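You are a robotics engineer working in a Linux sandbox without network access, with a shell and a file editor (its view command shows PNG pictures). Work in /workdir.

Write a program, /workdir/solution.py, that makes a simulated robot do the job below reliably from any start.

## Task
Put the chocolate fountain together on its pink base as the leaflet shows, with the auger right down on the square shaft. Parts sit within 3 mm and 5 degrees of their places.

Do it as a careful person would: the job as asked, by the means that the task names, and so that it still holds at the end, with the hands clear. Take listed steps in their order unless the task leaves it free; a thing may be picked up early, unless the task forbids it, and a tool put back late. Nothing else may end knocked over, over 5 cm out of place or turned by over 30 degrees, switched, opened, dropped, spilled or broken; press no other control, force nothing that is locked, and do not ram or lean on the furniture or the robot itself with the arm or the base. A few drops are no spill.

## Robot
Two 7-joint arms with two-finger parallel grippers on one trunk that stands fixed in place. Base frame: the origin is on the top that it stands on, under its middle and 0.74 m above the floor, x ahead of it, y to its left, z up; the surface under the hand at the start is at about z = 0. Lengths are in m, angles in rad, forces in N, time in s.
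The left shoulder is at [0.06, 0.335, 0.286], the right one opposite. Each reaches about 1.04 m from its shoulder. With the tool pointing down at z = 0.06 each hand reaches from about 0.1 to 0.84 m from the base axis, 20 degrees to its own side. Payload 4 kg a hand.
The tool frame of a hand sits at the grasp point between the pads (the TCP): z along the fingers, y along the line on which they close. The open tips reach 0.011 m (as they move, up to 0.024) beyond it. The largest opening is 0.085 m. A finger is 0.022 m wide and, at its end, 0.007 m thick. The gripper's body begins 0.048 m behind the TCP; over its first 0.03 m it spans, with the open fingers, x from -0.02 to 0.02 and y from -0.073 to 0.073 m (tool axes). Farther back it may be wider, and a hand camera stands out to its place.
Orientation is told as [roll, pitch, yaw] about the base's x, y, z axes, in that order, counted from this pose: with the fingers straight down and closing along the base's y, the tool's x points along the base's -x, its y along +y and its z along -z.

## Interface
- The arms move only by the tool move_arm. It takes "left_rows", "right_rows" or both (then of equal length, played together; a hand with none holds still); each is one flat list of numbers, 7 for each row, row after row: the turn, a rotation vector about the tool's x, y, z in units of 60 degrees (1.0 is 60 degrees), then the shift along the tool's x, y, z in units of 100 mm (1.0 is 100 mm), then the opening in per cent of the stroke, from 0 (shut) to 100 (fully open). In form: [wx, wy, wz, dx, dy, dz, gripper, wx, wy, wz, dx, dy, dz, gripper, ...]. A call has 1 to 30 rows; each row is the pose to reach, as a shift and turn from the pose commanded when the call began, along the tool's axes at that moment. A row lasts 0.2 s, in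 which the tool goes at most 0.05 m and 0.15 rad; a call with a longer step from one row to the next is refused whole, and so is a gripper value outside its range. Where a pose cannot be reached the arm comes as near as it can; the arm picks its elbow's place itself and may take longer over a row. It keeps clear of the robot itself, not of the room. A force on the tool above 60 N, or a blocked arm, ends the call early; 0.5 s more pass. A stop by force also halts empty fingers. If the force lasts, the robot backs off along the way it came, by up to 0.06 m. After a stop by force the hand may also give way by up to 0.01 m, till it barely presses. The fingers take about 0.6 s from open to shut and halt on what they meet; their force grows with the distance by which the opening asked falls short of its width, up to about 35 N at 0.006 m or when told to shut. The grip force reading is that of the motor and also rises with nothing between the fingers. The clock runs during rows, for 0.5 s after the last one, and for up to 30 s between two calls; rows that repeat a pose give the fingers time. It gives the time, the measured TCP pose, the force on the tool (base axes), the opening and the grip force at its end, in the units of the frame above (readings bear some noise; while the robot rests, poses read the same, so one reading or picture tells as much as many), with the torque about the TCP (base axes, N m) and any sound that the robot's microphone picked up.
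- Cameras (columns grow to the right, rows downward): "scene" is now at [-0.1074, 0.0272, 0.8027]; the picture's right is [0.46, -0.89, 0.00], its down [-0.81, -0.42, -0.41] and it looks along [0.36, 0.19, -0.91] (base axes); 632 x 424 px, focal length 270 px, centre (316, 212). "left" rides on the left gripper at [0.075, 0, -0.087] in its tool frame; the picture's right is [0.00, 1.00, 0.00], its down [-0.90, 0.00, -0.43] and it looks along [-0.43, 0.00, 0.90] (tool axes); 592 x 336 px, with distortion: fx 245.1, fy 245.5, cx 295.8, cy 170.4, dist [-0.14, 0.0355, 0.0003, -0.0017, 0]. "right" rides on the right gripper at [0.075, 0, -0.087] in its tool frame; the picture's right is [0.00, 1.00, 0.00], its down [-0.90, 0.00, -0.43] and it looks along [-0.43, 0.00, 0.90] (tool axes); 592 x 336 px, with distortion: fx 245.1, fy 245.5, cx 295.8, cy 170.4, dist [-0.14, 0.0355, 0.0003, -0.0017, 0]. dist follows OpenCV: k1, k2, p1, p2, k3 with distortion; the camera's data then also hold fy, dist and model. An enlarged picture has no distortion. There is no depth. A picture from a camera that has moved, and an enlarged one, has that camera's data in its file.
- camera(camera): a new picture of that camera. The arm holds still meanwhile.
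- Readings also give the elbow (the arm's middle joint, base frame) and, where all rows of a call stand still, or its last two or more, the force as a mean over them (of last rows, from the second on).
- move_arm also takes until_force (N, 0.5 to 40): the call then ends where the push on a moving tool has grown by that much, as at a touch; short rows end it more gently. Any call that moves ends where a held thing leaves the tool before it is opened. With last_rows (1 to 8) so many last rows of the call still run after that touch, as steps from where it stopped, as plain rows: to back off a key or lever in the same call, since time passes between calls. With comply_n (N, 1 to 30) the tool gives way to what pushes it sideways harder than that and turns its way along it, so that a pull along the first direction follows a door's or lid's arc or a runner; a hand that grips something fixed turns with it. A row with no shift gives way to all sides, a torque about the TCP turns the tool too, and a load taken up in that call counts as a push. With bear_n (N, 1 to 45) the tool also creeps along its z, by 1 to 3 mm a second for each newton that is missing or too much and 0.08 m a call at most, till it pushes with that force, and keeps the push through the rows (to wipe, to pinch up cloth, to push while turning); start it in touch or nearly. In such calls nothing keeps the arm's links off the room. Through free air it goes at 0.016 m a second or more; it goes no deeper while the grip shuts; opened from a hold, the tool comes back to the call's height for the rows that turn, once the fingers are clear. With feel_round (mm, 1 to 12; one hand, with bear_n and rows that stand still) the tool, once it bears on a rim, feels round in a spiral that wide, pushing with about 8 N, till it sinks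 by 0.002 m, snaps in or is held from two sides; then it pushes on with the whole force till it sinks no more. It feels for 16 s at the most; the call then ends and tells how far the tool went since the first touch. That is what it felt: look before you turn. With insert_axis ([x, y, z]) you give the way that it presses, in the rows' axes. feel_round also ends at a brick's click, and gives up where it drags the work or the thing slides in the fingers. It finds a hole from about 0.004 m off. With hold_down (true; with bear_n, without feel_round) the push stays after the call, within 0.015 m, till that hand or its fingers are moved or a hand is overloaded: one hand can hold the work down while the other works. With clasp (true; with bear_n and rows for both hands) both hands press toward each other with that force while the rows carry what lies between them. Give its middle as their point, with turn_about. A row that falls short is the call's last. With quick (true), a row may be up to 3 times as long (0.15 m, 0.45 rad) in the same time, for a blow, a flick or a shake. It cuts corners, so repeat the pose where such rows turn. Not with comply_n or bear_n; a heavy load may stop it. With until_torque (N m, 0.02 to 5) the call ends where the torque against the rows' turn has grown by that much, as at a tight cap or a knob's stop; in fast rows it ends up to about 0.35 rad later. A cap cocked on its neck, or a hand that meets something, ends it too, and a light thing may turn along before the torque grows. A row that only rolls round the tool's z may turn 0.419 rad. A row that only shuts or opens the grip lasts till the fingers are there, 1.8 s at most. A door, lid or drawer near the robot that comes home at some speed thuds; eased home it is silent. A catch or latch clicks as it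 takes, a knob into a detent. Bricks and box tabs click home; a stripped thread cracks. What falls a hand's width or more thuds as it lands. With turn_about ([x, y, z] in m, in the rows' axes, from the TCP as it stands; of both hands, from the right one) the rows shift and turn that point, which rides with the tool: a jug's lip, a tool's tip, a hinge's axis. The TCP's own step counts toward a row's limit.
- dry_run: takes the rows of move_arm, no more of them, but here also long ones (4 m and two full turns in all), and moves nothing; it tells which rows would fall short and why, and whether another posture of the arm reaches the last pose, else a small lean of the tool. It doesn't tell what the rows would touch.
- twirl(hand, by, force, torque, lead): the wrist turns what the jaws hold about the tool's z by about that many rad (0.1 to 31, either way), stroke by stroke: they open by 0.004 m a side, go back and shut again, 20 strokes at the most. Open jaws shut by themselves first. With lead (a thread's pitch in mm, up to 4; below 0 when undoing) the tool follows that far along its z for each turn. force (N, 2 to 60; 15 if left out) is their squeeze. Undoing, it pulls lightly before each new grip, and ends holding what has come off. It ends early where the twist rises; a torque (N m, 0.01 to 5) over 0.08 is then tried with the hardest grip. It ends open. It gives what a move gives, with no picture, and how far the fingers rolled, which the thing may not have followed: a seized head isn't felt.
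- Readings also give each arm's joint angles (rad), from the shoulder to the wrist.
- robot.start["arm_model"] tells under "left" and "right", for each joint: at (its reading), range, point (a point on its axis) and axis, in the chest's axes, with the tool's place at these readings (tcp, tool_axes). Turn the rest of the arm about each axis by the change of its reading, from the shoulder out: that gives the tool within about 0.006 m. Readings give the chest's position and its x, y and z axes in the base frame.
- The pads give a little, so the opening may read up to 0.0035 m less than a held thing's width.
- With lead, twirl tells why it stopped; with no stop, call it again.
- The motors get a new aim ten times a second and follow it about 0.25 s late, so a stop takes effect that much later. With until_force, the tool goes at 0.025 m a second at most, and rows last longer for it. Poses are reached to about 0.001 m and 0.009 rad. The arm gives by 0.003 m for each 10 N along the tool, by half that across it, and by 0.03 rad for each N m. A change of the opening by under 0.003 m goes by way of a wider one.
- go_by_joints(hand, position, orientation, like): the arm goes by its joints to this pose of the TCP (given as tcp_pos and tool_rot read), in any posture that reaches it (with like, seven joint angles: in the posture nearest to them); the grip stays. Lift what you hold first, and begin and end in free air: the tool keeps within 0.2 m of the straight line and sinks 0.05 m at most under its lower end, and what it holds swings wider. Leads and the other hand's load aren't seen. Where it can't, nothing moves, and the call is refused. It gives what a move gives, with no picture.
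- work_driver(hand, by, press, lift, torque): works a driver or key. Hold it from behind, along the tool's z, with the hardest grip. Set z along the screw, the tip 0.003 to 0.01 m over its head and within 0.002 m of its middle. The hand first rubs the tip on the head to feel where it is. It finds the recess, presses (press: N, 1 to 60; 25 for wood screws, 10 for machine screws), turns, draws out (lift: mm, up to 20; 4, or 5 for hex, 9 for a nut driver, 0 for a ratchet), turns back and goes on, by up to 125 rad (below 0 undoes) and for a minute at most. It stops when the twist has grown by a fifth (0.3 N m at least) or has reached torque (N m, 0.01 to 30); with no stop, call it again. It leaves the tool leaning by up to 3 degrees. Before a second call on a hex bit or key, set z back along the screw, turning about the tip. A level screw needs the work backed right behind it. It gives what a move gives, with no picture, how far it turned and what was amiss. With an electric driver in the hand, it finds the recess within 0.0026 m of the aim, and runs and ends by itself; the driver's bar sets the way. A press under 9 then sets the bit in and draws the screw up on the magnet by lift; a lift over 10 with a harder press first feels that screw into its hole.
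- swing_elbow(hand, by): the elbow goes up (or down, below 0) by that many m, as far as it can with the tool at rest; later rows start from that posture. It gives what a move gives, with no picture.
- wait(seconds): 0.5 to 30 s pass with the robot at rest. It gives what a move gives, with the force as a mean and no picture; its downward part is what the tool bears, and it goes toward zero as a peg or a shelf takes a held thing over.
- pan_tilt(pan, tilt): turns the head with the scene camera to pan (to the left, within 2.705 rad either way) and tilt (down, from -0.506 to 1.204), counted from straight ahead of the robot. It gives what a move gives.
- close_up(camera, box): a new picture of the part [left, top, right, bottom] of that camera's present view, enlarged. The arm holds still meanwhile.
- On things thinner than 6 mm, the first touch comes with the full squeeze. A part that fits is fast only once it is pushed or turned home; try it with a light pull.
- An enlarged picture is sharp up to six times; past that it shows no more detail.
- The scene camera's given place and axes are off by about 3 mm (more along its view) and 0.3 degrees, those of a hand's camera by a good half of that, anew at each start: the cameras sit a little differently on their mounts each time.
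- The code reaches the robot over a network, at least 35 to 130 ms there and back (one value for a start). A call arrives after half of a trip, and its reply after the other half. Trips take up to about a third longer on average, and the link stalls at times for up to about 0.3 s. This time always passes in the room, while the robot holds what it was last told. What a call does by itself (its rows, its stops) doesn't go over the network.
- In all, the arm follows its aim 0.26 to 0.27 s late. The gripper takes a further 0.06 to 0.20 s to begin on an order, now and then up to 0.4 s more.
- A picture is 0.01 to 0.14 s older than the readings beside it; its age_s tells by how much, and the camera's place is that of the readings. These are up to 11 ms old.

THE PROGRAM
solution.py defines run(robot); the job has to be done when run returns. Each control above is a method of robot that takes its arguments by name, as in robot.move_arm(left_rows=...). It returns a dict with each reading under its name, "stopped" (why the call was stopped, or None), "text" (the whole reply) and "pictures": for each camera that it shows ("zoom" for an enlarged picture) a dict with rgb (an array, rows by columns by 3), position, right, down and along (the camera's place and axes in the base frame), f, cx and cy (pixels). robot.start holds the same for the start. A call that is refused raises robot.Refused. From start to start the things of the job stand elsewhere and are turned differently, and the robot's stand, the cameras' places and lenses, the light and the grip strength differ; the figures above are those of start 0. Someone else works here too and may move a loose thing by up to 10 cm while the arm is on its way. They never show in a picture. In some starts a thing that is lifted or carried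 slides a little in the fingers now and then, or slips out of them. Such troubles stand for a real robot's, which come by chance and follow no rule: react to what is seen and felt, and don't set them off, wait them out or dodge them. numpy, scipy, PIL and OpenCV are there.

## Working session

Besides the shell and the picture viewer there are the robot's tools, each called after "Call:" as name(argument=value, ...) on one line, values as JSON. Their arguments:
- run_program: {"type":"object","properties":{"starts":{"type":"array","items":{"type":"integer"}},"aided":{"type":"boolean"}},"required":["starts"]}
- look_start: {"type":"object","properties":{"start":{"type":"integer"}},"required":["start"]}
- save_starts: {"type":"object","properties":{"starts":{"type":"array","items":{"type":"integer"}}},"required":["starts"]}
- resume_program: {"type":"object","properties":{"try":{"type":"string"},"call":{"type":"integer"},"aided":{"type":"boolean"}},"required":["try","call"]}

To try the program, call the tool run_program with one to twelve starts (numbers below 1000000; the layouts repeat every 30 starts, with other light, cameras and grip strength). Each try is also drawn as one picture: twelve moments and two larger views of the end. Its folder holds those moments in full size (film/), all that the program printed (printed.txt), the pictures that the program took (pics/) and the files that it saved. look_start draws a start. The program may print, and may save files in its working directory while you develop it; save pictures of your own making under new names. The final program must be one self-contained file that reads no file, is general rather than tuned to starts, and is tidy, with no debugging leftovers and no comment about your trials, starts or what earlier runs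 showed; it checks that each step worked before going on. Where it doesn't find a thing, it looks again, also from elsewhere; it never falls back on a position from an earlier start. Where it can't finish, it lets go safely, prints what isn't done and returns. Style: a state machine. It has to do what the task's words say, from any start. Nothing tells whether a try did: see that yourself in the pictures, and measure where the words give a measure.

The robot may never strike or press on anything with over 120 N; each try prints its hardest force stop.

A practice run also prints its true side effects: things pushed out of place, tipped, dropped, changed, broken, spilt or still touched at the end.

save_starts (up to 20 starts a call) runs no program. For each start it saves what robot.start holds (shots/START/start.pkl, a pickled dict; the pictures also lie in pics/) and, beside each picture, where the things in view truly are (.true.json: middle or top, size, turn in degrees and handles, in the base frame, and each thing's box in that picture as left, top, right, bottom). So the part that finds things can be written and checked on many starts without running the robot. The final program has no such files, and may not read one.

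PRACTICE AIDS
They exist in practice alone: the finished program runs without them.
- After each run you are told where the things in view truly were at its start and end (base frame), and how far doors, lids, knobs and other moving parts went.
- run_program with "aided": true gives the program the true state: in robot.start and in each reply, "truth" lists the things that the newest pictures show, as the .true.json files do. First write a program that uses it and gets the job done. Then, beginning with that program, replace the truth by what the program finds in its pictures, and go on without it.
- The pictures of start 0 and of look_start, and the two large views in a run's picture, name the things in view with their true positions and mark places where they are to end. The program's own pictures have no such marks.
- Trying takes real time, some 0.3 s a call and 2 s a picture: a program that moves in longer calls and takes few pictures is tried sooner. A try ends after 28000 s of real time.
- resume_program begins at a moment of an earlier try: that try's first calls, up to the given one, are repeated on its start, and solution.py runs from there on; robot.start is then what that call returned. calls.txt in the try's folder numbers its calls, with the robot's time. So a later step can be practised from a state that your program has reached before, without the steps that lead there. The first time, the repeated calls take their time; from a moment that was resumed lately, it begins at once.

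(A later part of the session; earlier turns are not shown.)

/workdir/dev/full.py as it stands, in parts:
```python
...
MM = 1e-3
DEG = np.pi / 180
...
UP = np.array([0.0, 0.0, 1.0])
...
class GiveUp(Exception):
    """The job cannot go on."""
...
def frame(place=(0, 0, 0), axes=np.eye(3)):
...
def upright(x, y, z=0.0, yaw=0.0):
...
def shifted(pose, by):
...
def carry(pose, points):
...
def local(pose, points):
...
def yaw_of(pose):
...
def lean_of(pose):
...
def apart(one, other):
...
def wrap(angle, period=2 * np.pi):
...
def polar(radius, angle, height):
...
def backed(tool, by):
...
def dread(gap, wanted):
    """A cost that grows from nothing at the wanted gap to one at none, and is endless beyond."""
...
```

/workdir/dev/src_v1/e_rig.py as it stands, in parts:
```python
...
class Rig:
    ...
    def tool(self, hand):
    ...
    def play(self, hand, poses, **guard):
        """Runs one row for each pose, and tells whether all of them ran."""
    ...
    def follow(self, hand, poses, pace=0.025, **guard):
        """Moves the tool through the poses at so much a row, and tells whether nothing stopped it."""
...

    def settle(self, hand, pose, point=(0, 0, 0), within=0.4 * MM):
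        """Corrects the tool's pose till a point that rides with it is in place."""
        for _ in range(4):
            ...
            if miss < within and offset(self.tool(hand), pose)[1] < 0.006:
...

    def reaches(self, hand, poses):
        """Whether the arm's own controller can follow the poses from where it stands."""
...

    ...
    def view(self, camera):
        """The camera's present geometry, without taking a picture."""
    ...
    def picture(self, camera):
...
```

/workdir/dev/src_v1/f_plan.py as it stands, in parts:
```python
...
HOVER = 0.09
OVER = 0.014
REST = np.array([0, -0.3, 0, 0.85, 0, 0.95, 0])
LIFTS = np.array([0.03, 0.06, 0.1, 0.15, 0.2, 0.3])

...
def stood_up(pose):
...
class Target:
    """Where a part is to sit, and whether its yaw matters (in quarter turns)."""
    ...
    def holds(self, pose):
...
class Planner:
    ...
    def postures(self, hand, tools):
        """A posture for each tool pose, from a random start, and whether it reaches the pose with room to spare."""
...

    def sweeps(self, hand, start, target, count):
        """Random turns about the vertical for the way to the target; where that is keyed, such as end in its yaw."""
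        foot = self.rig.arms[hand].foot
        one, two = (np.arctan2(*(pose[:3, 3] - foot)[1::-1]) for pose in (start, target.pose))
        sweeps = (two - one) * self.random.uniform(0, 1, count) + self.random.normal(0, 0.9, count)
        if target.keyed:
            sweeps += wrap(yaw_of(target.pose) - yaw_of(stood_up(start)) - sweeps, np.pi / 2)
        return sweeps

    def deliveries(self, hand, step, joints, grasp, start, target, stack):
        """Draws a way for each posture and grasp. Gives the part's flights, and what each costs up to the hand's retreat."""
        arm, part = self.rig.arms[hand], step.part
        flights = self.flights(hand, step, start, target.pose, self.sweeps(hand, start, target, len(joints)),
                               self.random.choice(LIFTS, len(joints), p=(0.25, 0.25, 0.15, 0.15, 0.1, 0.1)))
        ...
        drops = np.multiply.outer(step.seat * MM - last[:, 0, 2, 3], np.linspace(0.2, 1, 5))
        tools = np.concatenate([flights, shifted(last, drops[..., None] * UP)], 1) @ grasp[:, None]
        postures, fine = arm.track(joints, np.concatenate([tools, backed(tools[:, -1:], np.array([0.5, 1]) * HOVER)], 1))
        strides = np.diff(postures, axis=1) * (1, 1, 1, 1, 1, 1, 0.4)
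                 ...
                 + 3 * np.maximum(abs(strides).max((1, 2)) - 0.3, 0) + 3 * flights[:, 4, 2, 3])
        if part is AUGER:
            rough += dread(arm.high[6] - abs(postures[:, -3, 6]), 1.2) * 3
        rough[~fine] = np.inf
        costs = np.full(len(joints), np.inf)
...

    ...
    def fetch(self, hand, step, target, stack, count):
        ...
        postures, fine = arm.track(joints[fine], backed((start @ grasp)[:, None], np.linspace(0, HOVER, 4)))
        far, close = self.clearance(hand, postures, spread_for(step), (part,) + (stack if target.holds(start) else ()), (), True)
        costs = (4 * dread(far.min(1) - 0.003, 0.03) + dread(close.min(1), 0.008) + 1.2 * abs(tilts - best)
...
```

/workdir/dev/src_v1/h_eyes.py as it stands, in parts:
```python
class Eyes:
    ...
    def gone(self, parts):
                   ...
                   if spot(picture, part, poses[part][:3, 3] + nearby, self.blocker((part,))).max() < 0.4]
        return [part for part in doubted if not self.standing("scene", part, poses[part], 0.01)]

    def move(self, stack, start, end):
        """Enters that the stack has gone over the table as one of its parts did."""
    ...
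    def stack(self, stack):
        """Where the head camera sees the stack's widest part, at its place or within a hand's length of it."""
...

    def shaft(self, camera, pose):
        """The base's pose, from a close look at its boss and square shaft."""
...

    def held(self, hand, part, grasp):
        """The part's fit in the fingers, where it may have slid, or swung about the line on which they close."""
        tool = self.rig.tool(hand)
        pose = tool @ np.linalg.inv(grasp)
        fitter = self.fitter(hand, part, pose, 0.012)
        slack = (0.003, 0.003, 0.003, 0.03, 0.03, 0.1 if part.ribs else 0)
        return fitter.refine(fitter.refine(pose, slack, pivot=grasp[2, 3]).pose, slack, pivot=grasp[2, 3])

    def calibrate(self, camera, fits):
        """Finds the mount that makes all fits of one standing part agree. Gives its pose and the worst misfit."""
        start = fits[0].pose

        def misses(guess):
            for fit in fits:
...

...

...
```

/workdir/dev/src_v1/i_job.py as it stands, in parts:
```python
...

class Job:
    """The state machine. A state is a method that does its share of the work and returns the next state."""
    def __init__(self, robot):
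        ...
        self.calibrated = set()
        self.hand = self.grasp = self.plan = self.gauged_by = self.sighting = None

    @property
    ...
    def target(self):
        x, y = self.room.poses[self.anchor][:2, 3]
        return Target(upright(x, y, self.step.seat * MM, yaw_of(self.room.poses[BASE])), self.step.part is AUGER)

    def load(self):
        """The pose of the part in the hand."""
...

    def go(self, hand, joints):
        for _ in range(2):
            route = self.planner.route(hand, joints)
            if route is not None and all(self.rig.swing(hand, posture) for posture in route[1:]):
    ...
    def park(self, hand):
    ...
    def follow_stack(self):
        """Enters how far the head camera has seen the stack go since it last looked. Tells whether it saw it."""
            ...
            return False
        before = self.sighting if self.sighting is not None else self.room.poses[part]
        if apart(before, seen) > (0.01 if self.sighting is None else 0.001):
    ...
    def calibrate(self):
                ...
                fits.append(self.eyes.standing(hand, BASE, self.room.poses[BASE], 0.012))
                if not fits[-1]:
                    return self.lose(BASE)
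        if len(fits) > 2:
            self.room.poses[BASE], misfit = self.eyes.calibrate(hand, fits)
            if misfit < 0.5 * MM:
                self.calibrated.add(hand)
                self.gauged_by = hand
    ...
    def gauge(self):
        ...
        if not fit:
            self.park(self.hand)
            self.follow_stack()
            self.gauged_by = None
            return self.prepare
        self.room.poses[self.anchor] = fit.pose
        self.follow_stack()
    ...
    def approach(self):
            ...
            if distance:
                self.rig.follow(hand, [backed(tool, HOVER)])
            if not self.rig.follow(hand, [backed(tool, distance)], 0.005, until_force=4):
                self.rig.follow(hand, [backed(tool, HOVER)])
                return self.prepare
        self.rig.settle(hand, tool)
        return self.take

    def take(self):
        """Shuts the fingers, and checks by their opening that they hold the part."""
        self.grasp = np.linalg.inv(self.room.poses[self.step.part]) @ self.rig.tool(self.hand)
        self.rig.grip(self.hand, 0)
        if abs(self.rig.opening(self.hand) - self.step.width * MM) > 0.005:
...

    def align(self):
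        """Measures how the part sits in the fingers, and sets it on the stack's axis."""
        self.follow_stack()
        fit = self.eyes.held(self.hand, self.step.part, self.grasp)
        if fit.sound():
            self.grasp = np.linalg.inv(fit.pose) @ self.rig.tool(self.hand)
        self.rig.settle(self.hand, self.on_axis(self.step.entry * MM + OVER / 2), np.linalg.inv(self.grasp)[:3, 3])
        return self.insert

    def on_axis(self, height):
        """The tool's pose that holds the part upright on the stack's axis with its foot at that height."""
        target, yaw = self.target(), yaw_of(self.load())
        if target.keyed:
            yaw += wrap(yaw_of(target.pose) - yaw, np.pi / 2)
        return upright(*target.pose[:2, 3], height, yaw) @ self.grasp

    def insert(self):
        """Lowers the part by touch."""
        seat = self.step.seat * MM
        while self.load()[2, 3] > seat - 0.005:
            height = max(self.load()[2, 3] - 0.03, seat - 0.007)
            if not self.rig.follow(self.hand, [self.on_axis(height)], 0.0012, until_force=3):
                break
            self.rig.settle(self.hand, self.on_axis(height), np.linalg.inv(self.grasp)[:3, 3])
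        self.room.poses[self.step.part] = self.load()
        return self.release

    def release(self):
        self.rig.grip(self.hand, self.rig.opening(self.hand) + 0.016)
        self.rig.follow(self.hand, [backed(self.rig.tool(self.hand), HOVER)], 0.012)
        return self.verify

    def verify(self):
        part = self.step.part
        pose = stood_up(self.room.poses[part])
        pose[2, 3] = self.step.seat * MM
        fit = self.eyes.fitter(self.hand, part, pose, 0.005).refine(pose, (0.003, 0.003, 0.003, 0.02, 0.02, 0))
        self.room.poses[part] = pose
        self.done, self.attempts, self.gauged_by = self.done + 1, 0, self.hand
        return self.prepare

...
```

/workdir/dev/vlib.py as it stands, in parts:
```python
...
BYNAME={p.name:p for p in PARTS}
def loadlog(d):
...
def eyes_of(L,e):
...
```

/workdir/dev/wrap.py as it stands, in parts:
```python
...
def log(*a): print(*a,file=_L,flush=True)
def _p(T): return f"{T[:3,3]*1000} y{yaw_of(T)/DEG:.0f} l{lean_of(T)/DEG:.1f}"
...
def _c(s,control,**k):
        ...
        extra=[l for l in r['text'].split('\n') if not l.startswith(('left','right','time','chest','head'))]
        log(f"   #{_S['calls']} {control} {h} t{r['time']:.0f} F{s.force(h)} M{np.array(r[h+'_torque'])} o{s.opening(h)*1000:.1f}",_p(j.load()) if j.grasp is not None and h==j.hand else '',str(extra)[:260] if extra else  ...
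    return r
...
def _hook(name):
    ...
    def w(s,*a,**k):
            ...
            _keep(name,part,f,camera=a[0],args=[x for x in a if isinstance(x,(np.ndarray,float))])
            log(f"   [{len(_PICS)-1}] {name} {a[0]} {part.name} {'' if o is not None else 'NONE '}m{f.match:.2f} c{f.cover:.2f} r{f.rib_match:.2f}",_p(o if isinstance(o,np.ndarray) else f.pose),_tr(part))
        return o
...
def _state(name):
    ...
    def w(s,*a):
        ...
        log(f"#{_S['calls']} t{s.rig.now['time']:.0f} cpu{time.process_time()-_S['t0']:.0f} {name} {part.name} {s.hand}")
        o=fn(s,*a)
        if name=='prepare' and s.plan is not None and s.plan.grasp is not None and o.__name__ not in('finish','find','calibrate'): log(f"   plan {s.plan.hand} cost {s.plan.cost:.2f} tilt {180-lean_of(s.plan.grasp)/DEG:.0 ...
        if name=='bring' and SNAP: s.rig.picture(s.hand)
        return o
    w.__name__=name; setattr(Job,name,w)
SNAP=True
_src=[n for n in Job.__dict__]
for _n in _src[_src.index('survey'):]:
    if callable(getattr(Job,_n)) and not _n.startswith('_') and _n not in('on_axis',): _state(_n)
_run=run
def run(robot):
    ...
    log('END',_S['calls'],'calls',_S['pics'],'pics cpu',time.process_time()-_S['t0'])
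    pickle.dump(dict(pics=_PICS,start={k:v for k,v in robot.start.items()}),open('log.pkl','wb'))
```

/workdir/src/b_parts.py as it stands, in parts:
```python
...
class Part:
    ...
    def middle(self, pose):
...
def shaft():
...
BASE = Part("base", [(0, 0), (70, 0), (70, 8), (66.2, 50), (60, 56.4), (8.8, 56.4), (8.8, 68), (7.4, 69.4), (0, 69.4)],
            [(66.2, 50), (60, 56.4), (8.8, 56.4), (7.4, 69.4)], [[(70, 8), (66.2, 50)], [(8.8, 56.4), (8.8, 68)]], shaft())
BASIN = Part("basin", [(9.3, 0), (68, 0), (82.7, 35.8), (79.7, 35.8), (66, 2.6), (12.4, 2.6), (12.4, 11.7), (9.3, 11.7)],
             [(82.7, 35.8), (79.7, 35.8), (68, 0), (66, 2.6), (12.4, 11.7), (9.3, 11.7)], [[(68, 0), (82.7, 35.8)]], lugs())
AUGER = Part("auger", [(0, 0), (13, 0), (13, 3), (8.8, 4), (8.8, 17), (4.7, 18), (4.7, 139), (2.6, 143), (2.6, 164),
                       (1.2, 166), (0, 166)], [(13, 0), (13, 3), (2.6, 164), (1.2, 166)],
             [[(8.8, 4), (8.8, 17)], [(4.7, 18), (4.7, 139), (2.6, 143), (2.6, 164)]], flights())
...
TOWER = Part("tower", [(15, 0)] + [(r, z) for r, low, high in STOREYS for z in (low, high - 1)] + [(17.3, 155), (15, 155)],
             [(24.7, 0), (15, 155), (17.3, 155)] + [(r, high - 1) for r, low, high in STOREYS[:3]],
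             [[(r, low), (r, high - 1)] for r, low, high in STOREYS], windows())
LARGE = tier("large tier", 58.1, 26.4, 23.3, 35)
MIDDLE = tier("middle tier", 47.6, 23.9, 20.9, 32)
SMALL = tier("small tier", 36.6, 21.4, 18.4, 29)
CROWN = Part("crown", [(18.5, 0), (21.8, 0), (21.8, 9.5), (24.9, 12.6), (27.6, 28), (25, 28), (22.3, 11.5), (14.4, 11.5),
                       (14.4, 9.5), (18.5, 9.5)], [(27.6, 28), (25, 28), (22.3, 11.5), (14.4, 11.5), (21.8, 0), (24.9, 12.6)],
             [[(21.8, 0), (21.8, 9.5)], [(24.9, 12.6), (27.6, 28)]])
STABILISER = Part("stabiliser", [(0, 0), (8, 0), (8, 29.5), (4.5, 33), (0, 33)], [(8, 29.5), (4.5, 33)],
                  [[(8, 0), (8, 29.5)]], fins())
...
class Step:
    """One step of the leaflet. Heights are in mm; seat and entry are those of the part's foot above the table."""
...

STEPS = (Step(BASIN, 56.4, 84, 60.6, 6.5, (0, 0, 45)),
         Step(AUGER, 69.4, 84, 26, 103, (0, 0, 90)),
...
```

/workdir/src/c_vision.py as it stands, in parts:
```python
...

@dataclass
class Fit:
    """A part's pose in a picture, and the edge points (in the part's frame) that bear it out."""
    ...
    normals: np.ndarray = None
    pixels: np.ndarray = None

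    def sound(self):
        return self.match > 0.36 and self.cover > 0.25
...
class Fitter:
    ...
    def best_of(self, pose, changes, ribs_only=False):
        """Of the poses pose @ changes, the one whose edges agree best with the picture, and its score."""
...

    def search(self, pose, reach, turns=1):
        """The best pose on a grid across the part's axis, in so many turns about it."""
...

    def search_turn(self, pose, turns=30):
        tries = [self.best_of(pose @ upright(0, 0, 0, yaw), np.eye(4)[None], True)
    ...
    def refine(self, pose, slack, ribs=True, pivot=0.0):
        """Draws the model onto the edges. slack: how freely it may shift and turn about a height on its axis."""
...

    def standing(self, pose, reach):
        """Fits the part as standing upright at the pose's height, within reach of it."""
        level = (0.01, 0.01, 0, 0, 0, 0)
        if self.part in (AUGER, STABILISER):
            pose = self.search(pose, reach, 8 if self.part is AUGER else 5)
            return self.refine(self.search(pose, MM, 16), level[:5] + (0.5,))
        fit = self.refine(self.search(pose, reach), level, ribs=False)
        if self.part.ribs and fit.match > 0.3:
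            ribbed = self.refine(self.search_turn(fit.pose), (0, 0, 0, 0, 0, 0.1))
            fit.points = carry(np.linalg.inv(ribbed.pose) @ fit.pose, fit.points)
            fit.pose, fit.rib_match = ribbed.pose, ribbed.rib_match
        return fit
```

```bash
cd /workdir && python - <<'E'
def sub(p,*pairs):
    p='/workdir/src/'+p; s=open(p).read()
    for a,b in pairs:
        assert s.count(a)==1,(p,a,s.count(a)); s=s.replace(a,b)
    open(p,'w').write(s)
def cut(p,a,b,new=''):
    p='/workdir/src/'+p; s=open(p).read(); i=s.index(a); j=s.index(b,i) if b else len(s); open(p,'w').write(s[:i]+new+s[j:])
open('/workdir/dev/ed.py','w').write('''def sub(p,*pairs):
    p='/workdir/src/'+p; s=open(p).read()
    for a,b in pairs:
        assert s.count(a)==1,(p,a,s.count(a)); s=s.replace(a,b)
    open(p,'w').write(s)
def cut(p,a,b,new=''):
    p='/workdir/src/'+p; s=open(p).read(); i=s.index(a); j=s.index(b,i) if b else len(s); open(p,'w').write(s[:i]+new+s[j:])
''')
cut('b_parts.py','STEPS = (',None,'''STEPS = (Step(BASIN, 56.4, 84, 59.5, 6.5, (0, 0, 45)),
         Step(AUGER, 69.4, 84, 26, 103, (0, 0, 90)),
         Step(TOWER, 59.7, 235.4, 36, 131, (0, 0, 90)),
         Step(LARGE, 100, 235.4, 52.5, 24.5, (56, 62, 70)),
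         Step(MIDDLE, 138, 235.4, 47.5, 21.5, (46, 55, 70)),
         Step(SMALL, 172.5, 235.4, 42.5, 18.5, (0, 0, 65)),
         Step(CROWN, 205, 235.4, 55.4, 12, (0, 0, 65)),
         Step(STABILISER, 218, 235.4, 16, 18, (0, 0, 65)))


''')
cut('c_vision.py','    def search(self','    def search_turn','''    def search(self, pose, reach, turns=1, depth=0.0):
        """The best pose on a grid across the part's axis and to some depth along it, in so many turns about it."""
        step = max(0.7 * MM, self.grain)
        across, along = (np.arange(-(span // size), span // size + 1) * size for span, size in ((reach, step), (depth, 2 * step)))
        grid = upright(*(v.ravel() for v in np.meshgrid(across, across, along)))
        tries = [self.best_of(pose @ upright(0, 0, 0, k * self.part.period / turns), grid) for k in range(turns)]
        return max(tries, key=lambda found: found[0])[1]

''')
cut('c_vision.py','    def standing(self',None,'''    def standing(self, pose, reach):
        """Fits the part as standing on the plane of the pose, within reach of it."""
        slim = self.part in (AUGER, STABILISER)
        found = self.search(self.search(pose, reach, 6 if slim else 1), 0.002, 12 if slim else 1, 0.003 * (self.part is not AUGER))
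        fit = self.refine(found, (0.01, 0.01, 0.001, 0, 0, 0.5 * slim), ribs=slim)
        if fit.sound() and self.part.ribs and not slim:
            ribbed = self.refine(self.search_turn(fit.pose), (0, 0, 0, 0, 0, 0.1))
            fit.points = carry(np.linalg.inv(ribbed.pose) @ fit.pose, fit.points)
            fit.pose, fit.rib_match = ribbed.pose, ribbed.rib_match
        if fit.sound():
            sight = carry(fit.pose, fit.points).mean(0) - self.picture.eye
            fit.rise = (fit.pose - pose)[:3, 3] @ pose[:3, 2]
            fit.pose = shifted(fit.pose, -fit.rise * sight * (sight @ pose[:3, 2]) / ((sight @ pose[:3, 2]) ** 2 + 0.02 * sight @ sight))
        return fit


''')
sub('c_vision.py',('''    pixels: np.ndarray = None
''','''    pixels: np.ndarray = None
    rise: float = 0.0
'''))
cut('e_rig.py','    def settle(self','    def reaches','''    def shift(self, hand, by, pace, **guard):
        """Moves the tool without a turn, by whole mm: the arm does not resolve less, and would hunt."""
        return self.follow(hand, [shifted(self.tool(hand), np.round(by, 3))], pace, **guard)

''')
cut('f_plan.py','@dataclass\nclass Target','@dataclass\nclass Plan','''def on_stack(pose, target):
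    return apart(pose, target) < 0.04 and pose[2, 3] > 0.04


''')
cut('f_plan.py','    def sweeps(self','    def deliveries','''    def sweeps(self, hand, start, target, count):
        """Random turns about the vertical for the way to the target."""
        foot = self.rig.arms[hand].foot
        one, two = (np.arctan2(*(pose[:3, 3] - foot)[1::-1]) for pose in (start, target))
        return (two - one) * self.random.uniform(0, 1, count) + self.random.normal(0, 0.9, count)

''')
sub('f_plan.py',('start, target.pose, self.sweeps','start, target, self.sweeps'),('target.holds(start)','on_stack(start, target)'),
('''        tools = np.concatenate([flights, shifted(last, drops[..., None] * UP)], 1) @ grasp[:, None]
''','''        down = shifted(last, drops[..., None] * UP)
        twists = down[:, -1:] @ upright(0, 0, 0, TWIST * np.sin(np.linspace(0, np.pi, 7 * (part is AUGER))))
        tools = np.concatenate([flights, down, twists], 1) @ grasp[:, None]
'''),('''        if part is AUGER:
            rough += dread(arm.high[6] - abs(postures[:, -3, 6]), 1.2) * 3
''',''),('OVER = 0.014\n','OVER = 0.014\nTWIST = 100 * DEG\n'),('np.linspace(0, np.pi, 7 * (part is AUGER))','np.linspace(0, np.pi, 17 * (part is AUGER))'))
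cut('h_eyes.py','    def shaft(self','    def calibrate','''    def held(self, hand, part, grasp):
        """The part's fit in the fingers, where it may have slid, or swung about the line on which they close."""
        pose = self.rig.tool(hand) @ np.linalg.inv(grasp)
        fitter = self.fitter(hand, part, pose, 0.015)
        return fitter.standing(pose, 0.002)

''')
sub('h_eyes.py',('''        return [part for part in doubted if not self.standing("scene", part, poses[part], 0.01)]
''','''        return [part for part in doubted if self.fitter("scene", part, poses[part], 0.01).standing(poses[part], 0.01).match < 0.25]
'''),('''        start = fits[0].pose

''','''        start = frame(fits[0].pose[:3, 3] * (1, 1, 0), fits[0].pose[:3, :3])

'''),('''    def calibrate(self''','''    def shift_scene(self, by):
        """Corrects the head camera's place, and with it the places of the things that it has found."""
        self.rig.mounts["scene"][:3] += by @ self.rig.view("scene").given[:3, :3]
        self.room.poses.update({part: shifted(pose, by) for part, pose in self.room.poses.items()})

    def calibrate(self'''))
sub('c_vision.py',('''            fit.rise =''','''            fit.rise ='''))
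sub('i_job.py',('''        x, y = self.room.poses[self.anchor][:2, 3]
        return Target(upright(x, y, self.step.seat * MM, yaw_of(self.room.poses[BASE])), self.step.part is AUGER)
''','''        return upright(*self.room.poses[self.anchor][:2, 3], self.step.seat * MM)
'''),(" = self.sighting = None"," = None"),('''            self.room.poses[BASE], misfit = self.eyes.calibrate(hand, fits)
            if misfit < 0.5 * MM:
''','''            pose, misfit = self.eyes.calibrate(hand, fits)
            if misfit < 0.5 * MM:
                if not self.calibrated:
                    self.eyes.shift_scene((pose - self.room.poses[BASE])[:3, 3])
                self.room.poses[BASE] = pose
'''),('''        self.sighting = None
        if not fit''','''        if not fit'''),('''        self.follow_stack()
        if self.step.part is AUGER:
            self.room.poses[BASE] = self.eyes.shaft(self.hand, self.room.poses[BASE])
''',''),('''            self.park(self.hand)
            self.follow_stack()
            self.gauged_by = None
''','''            self.park(self.hand)
            self.follow_stack()
'''),('''    def go(self, hand, joints):
''','''    def go(self, hand, joints):
        self.gauged_by = None
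'''),('''        self.rig.settle(hand, tool)
''',''),('''        self.grasp = np.linalg.inv(self.room.poses[self.step.part]) @ self.rig.tool(self.hand)
''','''        seen = np.linalg.inv(self.rig.tool(self.hand)) @ self.room.poses[self.step.part]
        self.grasp = np.linalg.inv(shifted(seen, (0, -local(np.linalg.inv(seen), UP * self.step.fingertip * MM)[0, 1], 0)))
'''))
cut('i_job.py','''        before = self.sighting''','    # -----','''        if apart(self.room.poses[part], seen) > 0.004:
            self.eyes.move(self.stack, self.room.poses[part], seen)
        return True

''')
cut('i_job.py','    def align(self','    def release','''    def align(self):
        """Measures how the part sits in the fingers, and sets it upright over the stack."""
        self.follow_stack()
        fit = self.eyes.held(self.hand, self.step.part, self.grasp)
        if fit.sound():
            self.grasp = np.linalg.inv(fit.pose) @ self.rig.tool(self.hand)
        if lean_of(self.load()) > 0.8 * DEG:
            self.rig.follow(self.hand, [stood_up(self.load()) @ self.grasp], 0.01)
        self.lower(self.step.entry * MM + OVER / 2, np.zeros(3))
        return self.insert

    def lower(self, height, aside, force=4):
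        """Brings the part's foot to a height on the stack's axis, or as far as a first touch."""
        for _ in range(8):
            way = self.target()[:3, 3] + aside - self.load()[:3, 3]
            way[2] = height - self.load()[2, 3]
            if not self.rig.shift(self.hand, np.maximum(way, (-1, -1, -0.036)), 0.0012, until_force=force):
                return False
            if way[2] > -0.036:
                break
        return True

    def twist(self, angle):
        """Turns the auger under a light push till its socket drops on the shaft."""
        start = self.load()
        for _ in range(2):
            poses = self.load() @ upright(0, 0, 0, np.linspace(0, angle / 2, 26)[1:]) @ self.grasp
            down = self.rig.tool(self.hand)[2, :3] * -1
            if not self.rig.play(self.hand, poses, bear_n=7, insert_axis=down.tolist(), until_torque=0.12):
                self.rig.follow(self.hand, [self.load() @ upright(0, 0, 0, -np.sign(angle) * 7 * DEG) @ self.grasp])
                break
            if self.load()[2, 3] < start[2, 3] - 0.006:
                break

    def insert(self):
        """Lowers the part by touch. Where it catches, it is lifted a little and tried a little aside."""
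        seat, home = self.step.seat * MM, yaw_of(self.load())
        for aside in ASIDES:
            self.lower(seat - 0.006, aside)
            if self.step.part is AUGER and self.load()[2, 3] > seat + 0.005:
                self.twist(TWIST if abs(wrap(yaw_of(self.load()) - home)) < TWIST / 2 else -TWIST)
                self.lower(seat - 0.006, aside, 6)
            if self.load()[2, 3] < seat + 0.005:
                break
            self.rig.shift(self.hand, 0.004 * UP, 0.004)
        else:
            raise GiveUp("jam")
        self.room.poses[self.step.part] = self.load()
        return self.release

''')
sub('i_job.py',('''class Job:''','''ASIDES = np.vstack([np.zeros((2, 3))] + [polar(radius, np.arange(count) * 2 * np.pi / count, 0)
                                         for radius, count in ((0.0013, 6), (0.0026, 10))])


class Job:'''),('''        fit = self.eyes.fitter(self.hand, part, pose, 0.005).refine(pose, (0.003, 0.003, 0.003, 0.02, 0.02, 0))
        self.room.poses[part] = pose
''','''        fit = self.eyes.standing(self.hand, part, pose, 0.003)
        self.room.poses[part] = fit.pose if fit else pose
'''),('''            self.rig.follow(hand, [backed(tool, HOVER)])
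            if not self''','''            self.rig.follow(hand, [backed(tool, HOVER - 0.01)])
            if not self'''))
s=open('/workdir/dev/wrap.py').read()
s=s.replace("r{f.rib_match:.2f}\"","r{f.rib_match:.2f} dz{f.rise*1000:.1f}\"").replace("not in('on_axis',)","not in('lower','twist')")
s=s.replace("        o=fn(s,*a)\n        if name=='prepare'","        _SN[_S['calls']]=(name,_dump(s))\n        o=fn(s,*a)\n        if name=='prepare'")
s=s.replace("SNAP=True","""SNAP=False; _SN={}
import io
class _P(pickle.Pickler):
    def persistent_id(s,o): return o.name if isinstance(o,Part) else None
def _dump(j):
    b=io.BytesIO(); _P(b).dump(dict(job={k:(v.__dict__ if isinstance(v,Plan) else v) for k,v in j.__dict__.items() if k not in('rig','room','planner','eyes')},room=j.room.__dict__,grips=j.rig.grips,mounts=j.rig.mounts,scene={k:v for k,v in j.rig.wholes['scene'].items() if k!='rgb'})); return b.getvalue()""")
s=s.replace("pics=_PICS,","pics=_PICS,snaps=_SN,")
s=s.replace("        if name=='bring' and SNAP","        if name=='bring': log('   nominal',_p(s.load()),'mid',s.step.part.middle(s.load())*1000)\n        if name=='bring' and SNAP")
s=s.replace("str(extra)[:260] if extra else ''","str(extra).replace(\"the force on the tool changed by as much as was asked; the commanded pose now lies on the row's line, as far along as the tool got\",'TOUCH')[:260] if extra else ''")
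open('/workdir/dev/wrap.py','w').write(s)
E
sh dev/mk.sh && cat > dev/t17.py <<'E'
from vlib import *
L=loadlog(sys.argv[1]); np.set_printoptions(precision=1)
for k,e in enumerate(L['pics']):
    if e['tag'] not in('standing','held'): continue
    E=eyes_of(L,e); part=BYNAME[e['part']]; t=time.time()
    if e['tag']=='held': f=E.held(e['camera'],part,e['args'][0])
    else: f=E.fitter(e['camera'],part,*e['args']).standing(*e['args'])
    print(k,e['tag'][0],e['camera'][0],e['part'][:5],f"{e['match']:.2f}>{f.match:.2f} dz{f.rise*1000:.1f}",(f.pose-e['pose'])[:3,3]*1000,f'{time.time()-t:.1f}s',end=' | ' if k%2==0 else '\n')
E
python dev/t17.py 015_start39
```

```text
1544 dev/full.py
0 s s basin 0.56>0.85 dz4.4 [-0.4 -0.4  0.1] 1.3s | 1 s s stabi 0.68>0.68 dz2.8 [-0.  -0.   0.1] 0.8s
2 s s large 0.54>0.72 dz3.5 [0.1 0.  0.1] 0.1s | 3 s s middl 0.81>0.73 dz-1.2 [ 0.1 -0.1 -0. ] 0.1s
4 s s small 0.66>0.78 dz3.0 [-0.1  0.2  0.1] 0.2s | 5 s s crown 0.57>0.54 dz-1.3 [-0.1 -0.1 -0. ] 0.2s
6 s s base 0.63>0.66 dz2.1 [-0.2  0.1  0. ] 1.6s | 7 s s auger 0.48>0.50 dz0.3 [0.3 0.3 0. ] 1.2s
8 s s tower 0.56>0.55 dz1.2 [-0.1 -0.1  0. ] 1.3s | 9 s l base 0.74>0.78 dz0.7 [-0.1  0.1  0. ] 1.6s
10 s l base 0.79>0.78 dz0.2 [ 0. -0.  0.] 1.2s | 11 s l base 0.74>0.76 dz-0.4 [-0. -0. -0.] 1.7s
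12 s l base 0.83>0.84 dz0.2 [ 0. -0.  0.] 1.2s | 13 s r base 0.36>0.68 dz1.6 [-0.1 -0.4  0. ] 1.7s
14 s s base 0.63>0.66 dz2.1 [-0.2  0.1  0. ] 1.8s | 15 s r base 0.48>0.67 dz1.3 [-0.4 -0.2  0. ] 1.7s
16 s r base 0.36>0.78 dz1.3 [0.5 0.4 0. ] 1.1s | 17 s r base 0.52>0.78 dz1.1 [ 0.3 -0.2  0. ] 1.7s
18 s r base 0.48>0.87 dz1.2 [-0.4  0.4  0. ] 1.1s | 19 s r base 0.84>0.85 dz0.3 [-0.1  0.1  0. ] 1.1s
20 s s base 0.38>0.39 dz0.0 [-0.9  0.3  2.8] 0.2s | 21 s s base 0.07>0.09 dz0.0 [ 0.3 -1.8  2.8] 0.2s
22 s r basin 0.55>0.87 dz1.1 [-0.5  0.2  0. ] 1.6s | 23 s r basin 0.05>0.04 dz0.0 [-1.2  1.5  2.9] 0.2s
24 s s basin 0.54>0.85 dz4.5 [-0.4 -0.3  0.1] 1.7s | 25 s r base 0.00>0.00 dz0.0 [-0.3 -2.  -2.8] 0.1s
26 s s base 0.62>0.66 dz2.2 [-0.2  0.1  0. ] 1.8s | 27 s l base 0.85>0.86 dz-0.2 [-0. -0. -0.] 1.0s
28 s s base 0.61>0.64 dz2.2 [-0.2  0.1  0. ] 1.7s | 29 s l basin 0.66>0.82 dz0.9 [ 0.  -0.3  0. ] 1.5s
30 s l basin 0.71>0.75 dz0.3 [0.  0.1 0. ] 1.4s | 31 s s base 0.56>0.58 dz2.1 [-0. -0.  0.] 1.5s
32 h l basin 0.59>0.61 dz-0.0 [ 0.1 -0.2  0.1] 1.4s | 33 s l basin 0.62>0.71 dz0.5 [-0.2 -0.   0. ] 1.4s
34 s s basin 0.44>0.70 dz4.5 [ 0.6 -0.2  0.1] 1.7s | 36 s l auger 0.62>0.68 dz0.8 [0.1 0.3 0. ] 2.1s | 37 s l auger 0.74>0.74 dz-0.3 [-0.1 -0.2 -0. ] 1.7s
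38 s s basin 0.45>0.68 dz4.4 [0.5 0.  0.1] 1.7s | 39 h l auger 0.62>0.45 dz0.4 [ 0.4  1.  -1.1] 1.5s
40 s s large 0.33>0.32 dz0.0 [0.4 1.4 1.4] 0.1s | 41 s s large 0.51>0.69 dz3.4 [-0.4  0.   0.1] 0.2s
42 s r basin 0.40>0.78 dz1.6 [-0.5 -0.6  0. ] 1.9s | 43 s s basin 0.46>0.77 dz4.5 [-0.7  0.   0.1] 1.8s
44 s r tower 0.78>0.80 dz0.4 [-0.  0.  0.] 1.7s | 45 s r tower 0.67>0.75 dz1.0 [-0.1  0.   0. ] 1.8s
46 s s basin 0.45>0.67 dz4.4 [0.3 0.4 0.1] 1.8s | 47 h r tower 0.55>0.56 dz0.2 [-2.2  1.3  0.7] 2.1s
48 s r tower 0.73>0.75 dz1.0 [-0.1 -0.   0. ] 1.6s | 49 s s basin 0.47>0.78 dz4.4 [0.4 0.3 0.1] 2.1s
50 s r large 0.56>0.62 dz1.0 [-0.  -0.2  0. ] 0.1s | 51 s r large 0.65>0.69 dz0.7 [-0. -0.  0.] 0.1s
52 s s basin 0.40>0.55 dz4.2 [0.4 0.1 0.1] 2.0s | 53 h r large 0.84>0.84 dz0.2 [ 0.3 -0.  -0.1] 0.1s
54 s l tower 0.65>0.71 dz0.6 [-0.  -0.1  0. ] 1.7s | 55 s s basin 0.48>0.91 dz4.3 [ 0.5 -0.   0.1] 2.0s
56 s l middl 0.62>0.78 dz1.0 [-0.1  0.2  0. ] 0.1s | 57 s l middl 0.68>0.71 dz1.7 [-0.2  0.3  0. ] 0.1s
58 s s basin 0.50>0.79 dz4.2 [ 0.4 -0.   0.1] 1.9s | 59 h l middl 0.60>0.52 dz2.6 [-0.5 -0.6 -1.4] 0.1s
60 s l tower 0.60>0.58 dz-1.1 [-0.  -0.1 -0. ] 1.4s | 61 s s basin 0.49>0.93 dz4.3 [ 0.5 -0.   0.1] 2.0s
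62 s l small 0.63>0.65 dz0.8 [0. 0. 0.] 0.1s | 63 s l small 0.94>0.94 dz0.6 [-0. -0.  0.] 0.1s
64 s s basin 0.49>0.83 dz4.2 [0.5 0.  0.1] 2.1s | 65 h l small 0.78>0.79 dz0.7 [-0.1  0.1 -0.6] 0.1s
66 s l tower 0.85>0.86 dz0.5 [-0. -0.  0.] 1.7s | 67 s s basin 0.50>0.92 dz4.3 [ 0.5 -0.   0.1] 2.2s
68 s l crown 0.53>0.87 dz2.6 [ 0.1 -0.4  0.1] 0.2s | 69 s l crown 0.62>0.84 dz1.5 [ 0.1 -0.2  0. ] 0.1s
70 s s basin 0.52>0.90 dz4.2 [ 0.5 -0.   0.1] 2.4s | 71 h l crown 0.46>0.74 dz1.2 [-1.5 -0.8  0.8] 0.1s
72 s l crown 0.47>0.85 dz3.5 [-0.3 -0.4  0.1] 0.1s | 73 s s basin 0.53>0.92 dz4.2 [ 0.5 -0.1  0.1] 2.3s
74 s l stabi 0.81>0.83 dz-0.0 [ 0. -0. -0.] 0.6s | 75 s l stabi 0.81>0.81 dz-0.3 [ 0. -0. -0.] 0.3s
76 s s basin 0.57>0.92 dz4.2 [0.4 0.  0.1] 2.2s | 77 h l stabi 0.69>0.61 dz-1.2 [-0.7  0.1  1.4] 0.3s
```

```bash
cd /workdir && ls && wc -l src/*.py && cat dev/mk.sh dev/build.sh
```

```text
__pycache__
dev
pics
runs
shots
solution.py
src
start0
  106 src/a_base.py
  224 src/b_parts.py
  203 src/c_vision.py
  167 src/d_arm.py
  111 src/e_rig.py
  220 src/f_plan.py
  101 src/g_find.py
  121 src/h_eyes.py
  291 src/i_job.py
 1544 total
#!/bin/sh
cd /workdir && sh dev/build.sh && cat dev/full.py dev/wrap.py > solution.py && python -m py_compile solution.py && wc -l dev/full.py
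#!/bin/sh
cd /workdir && cat src/*.py > dev/full.py && python -m py_compile dev/full.py
```

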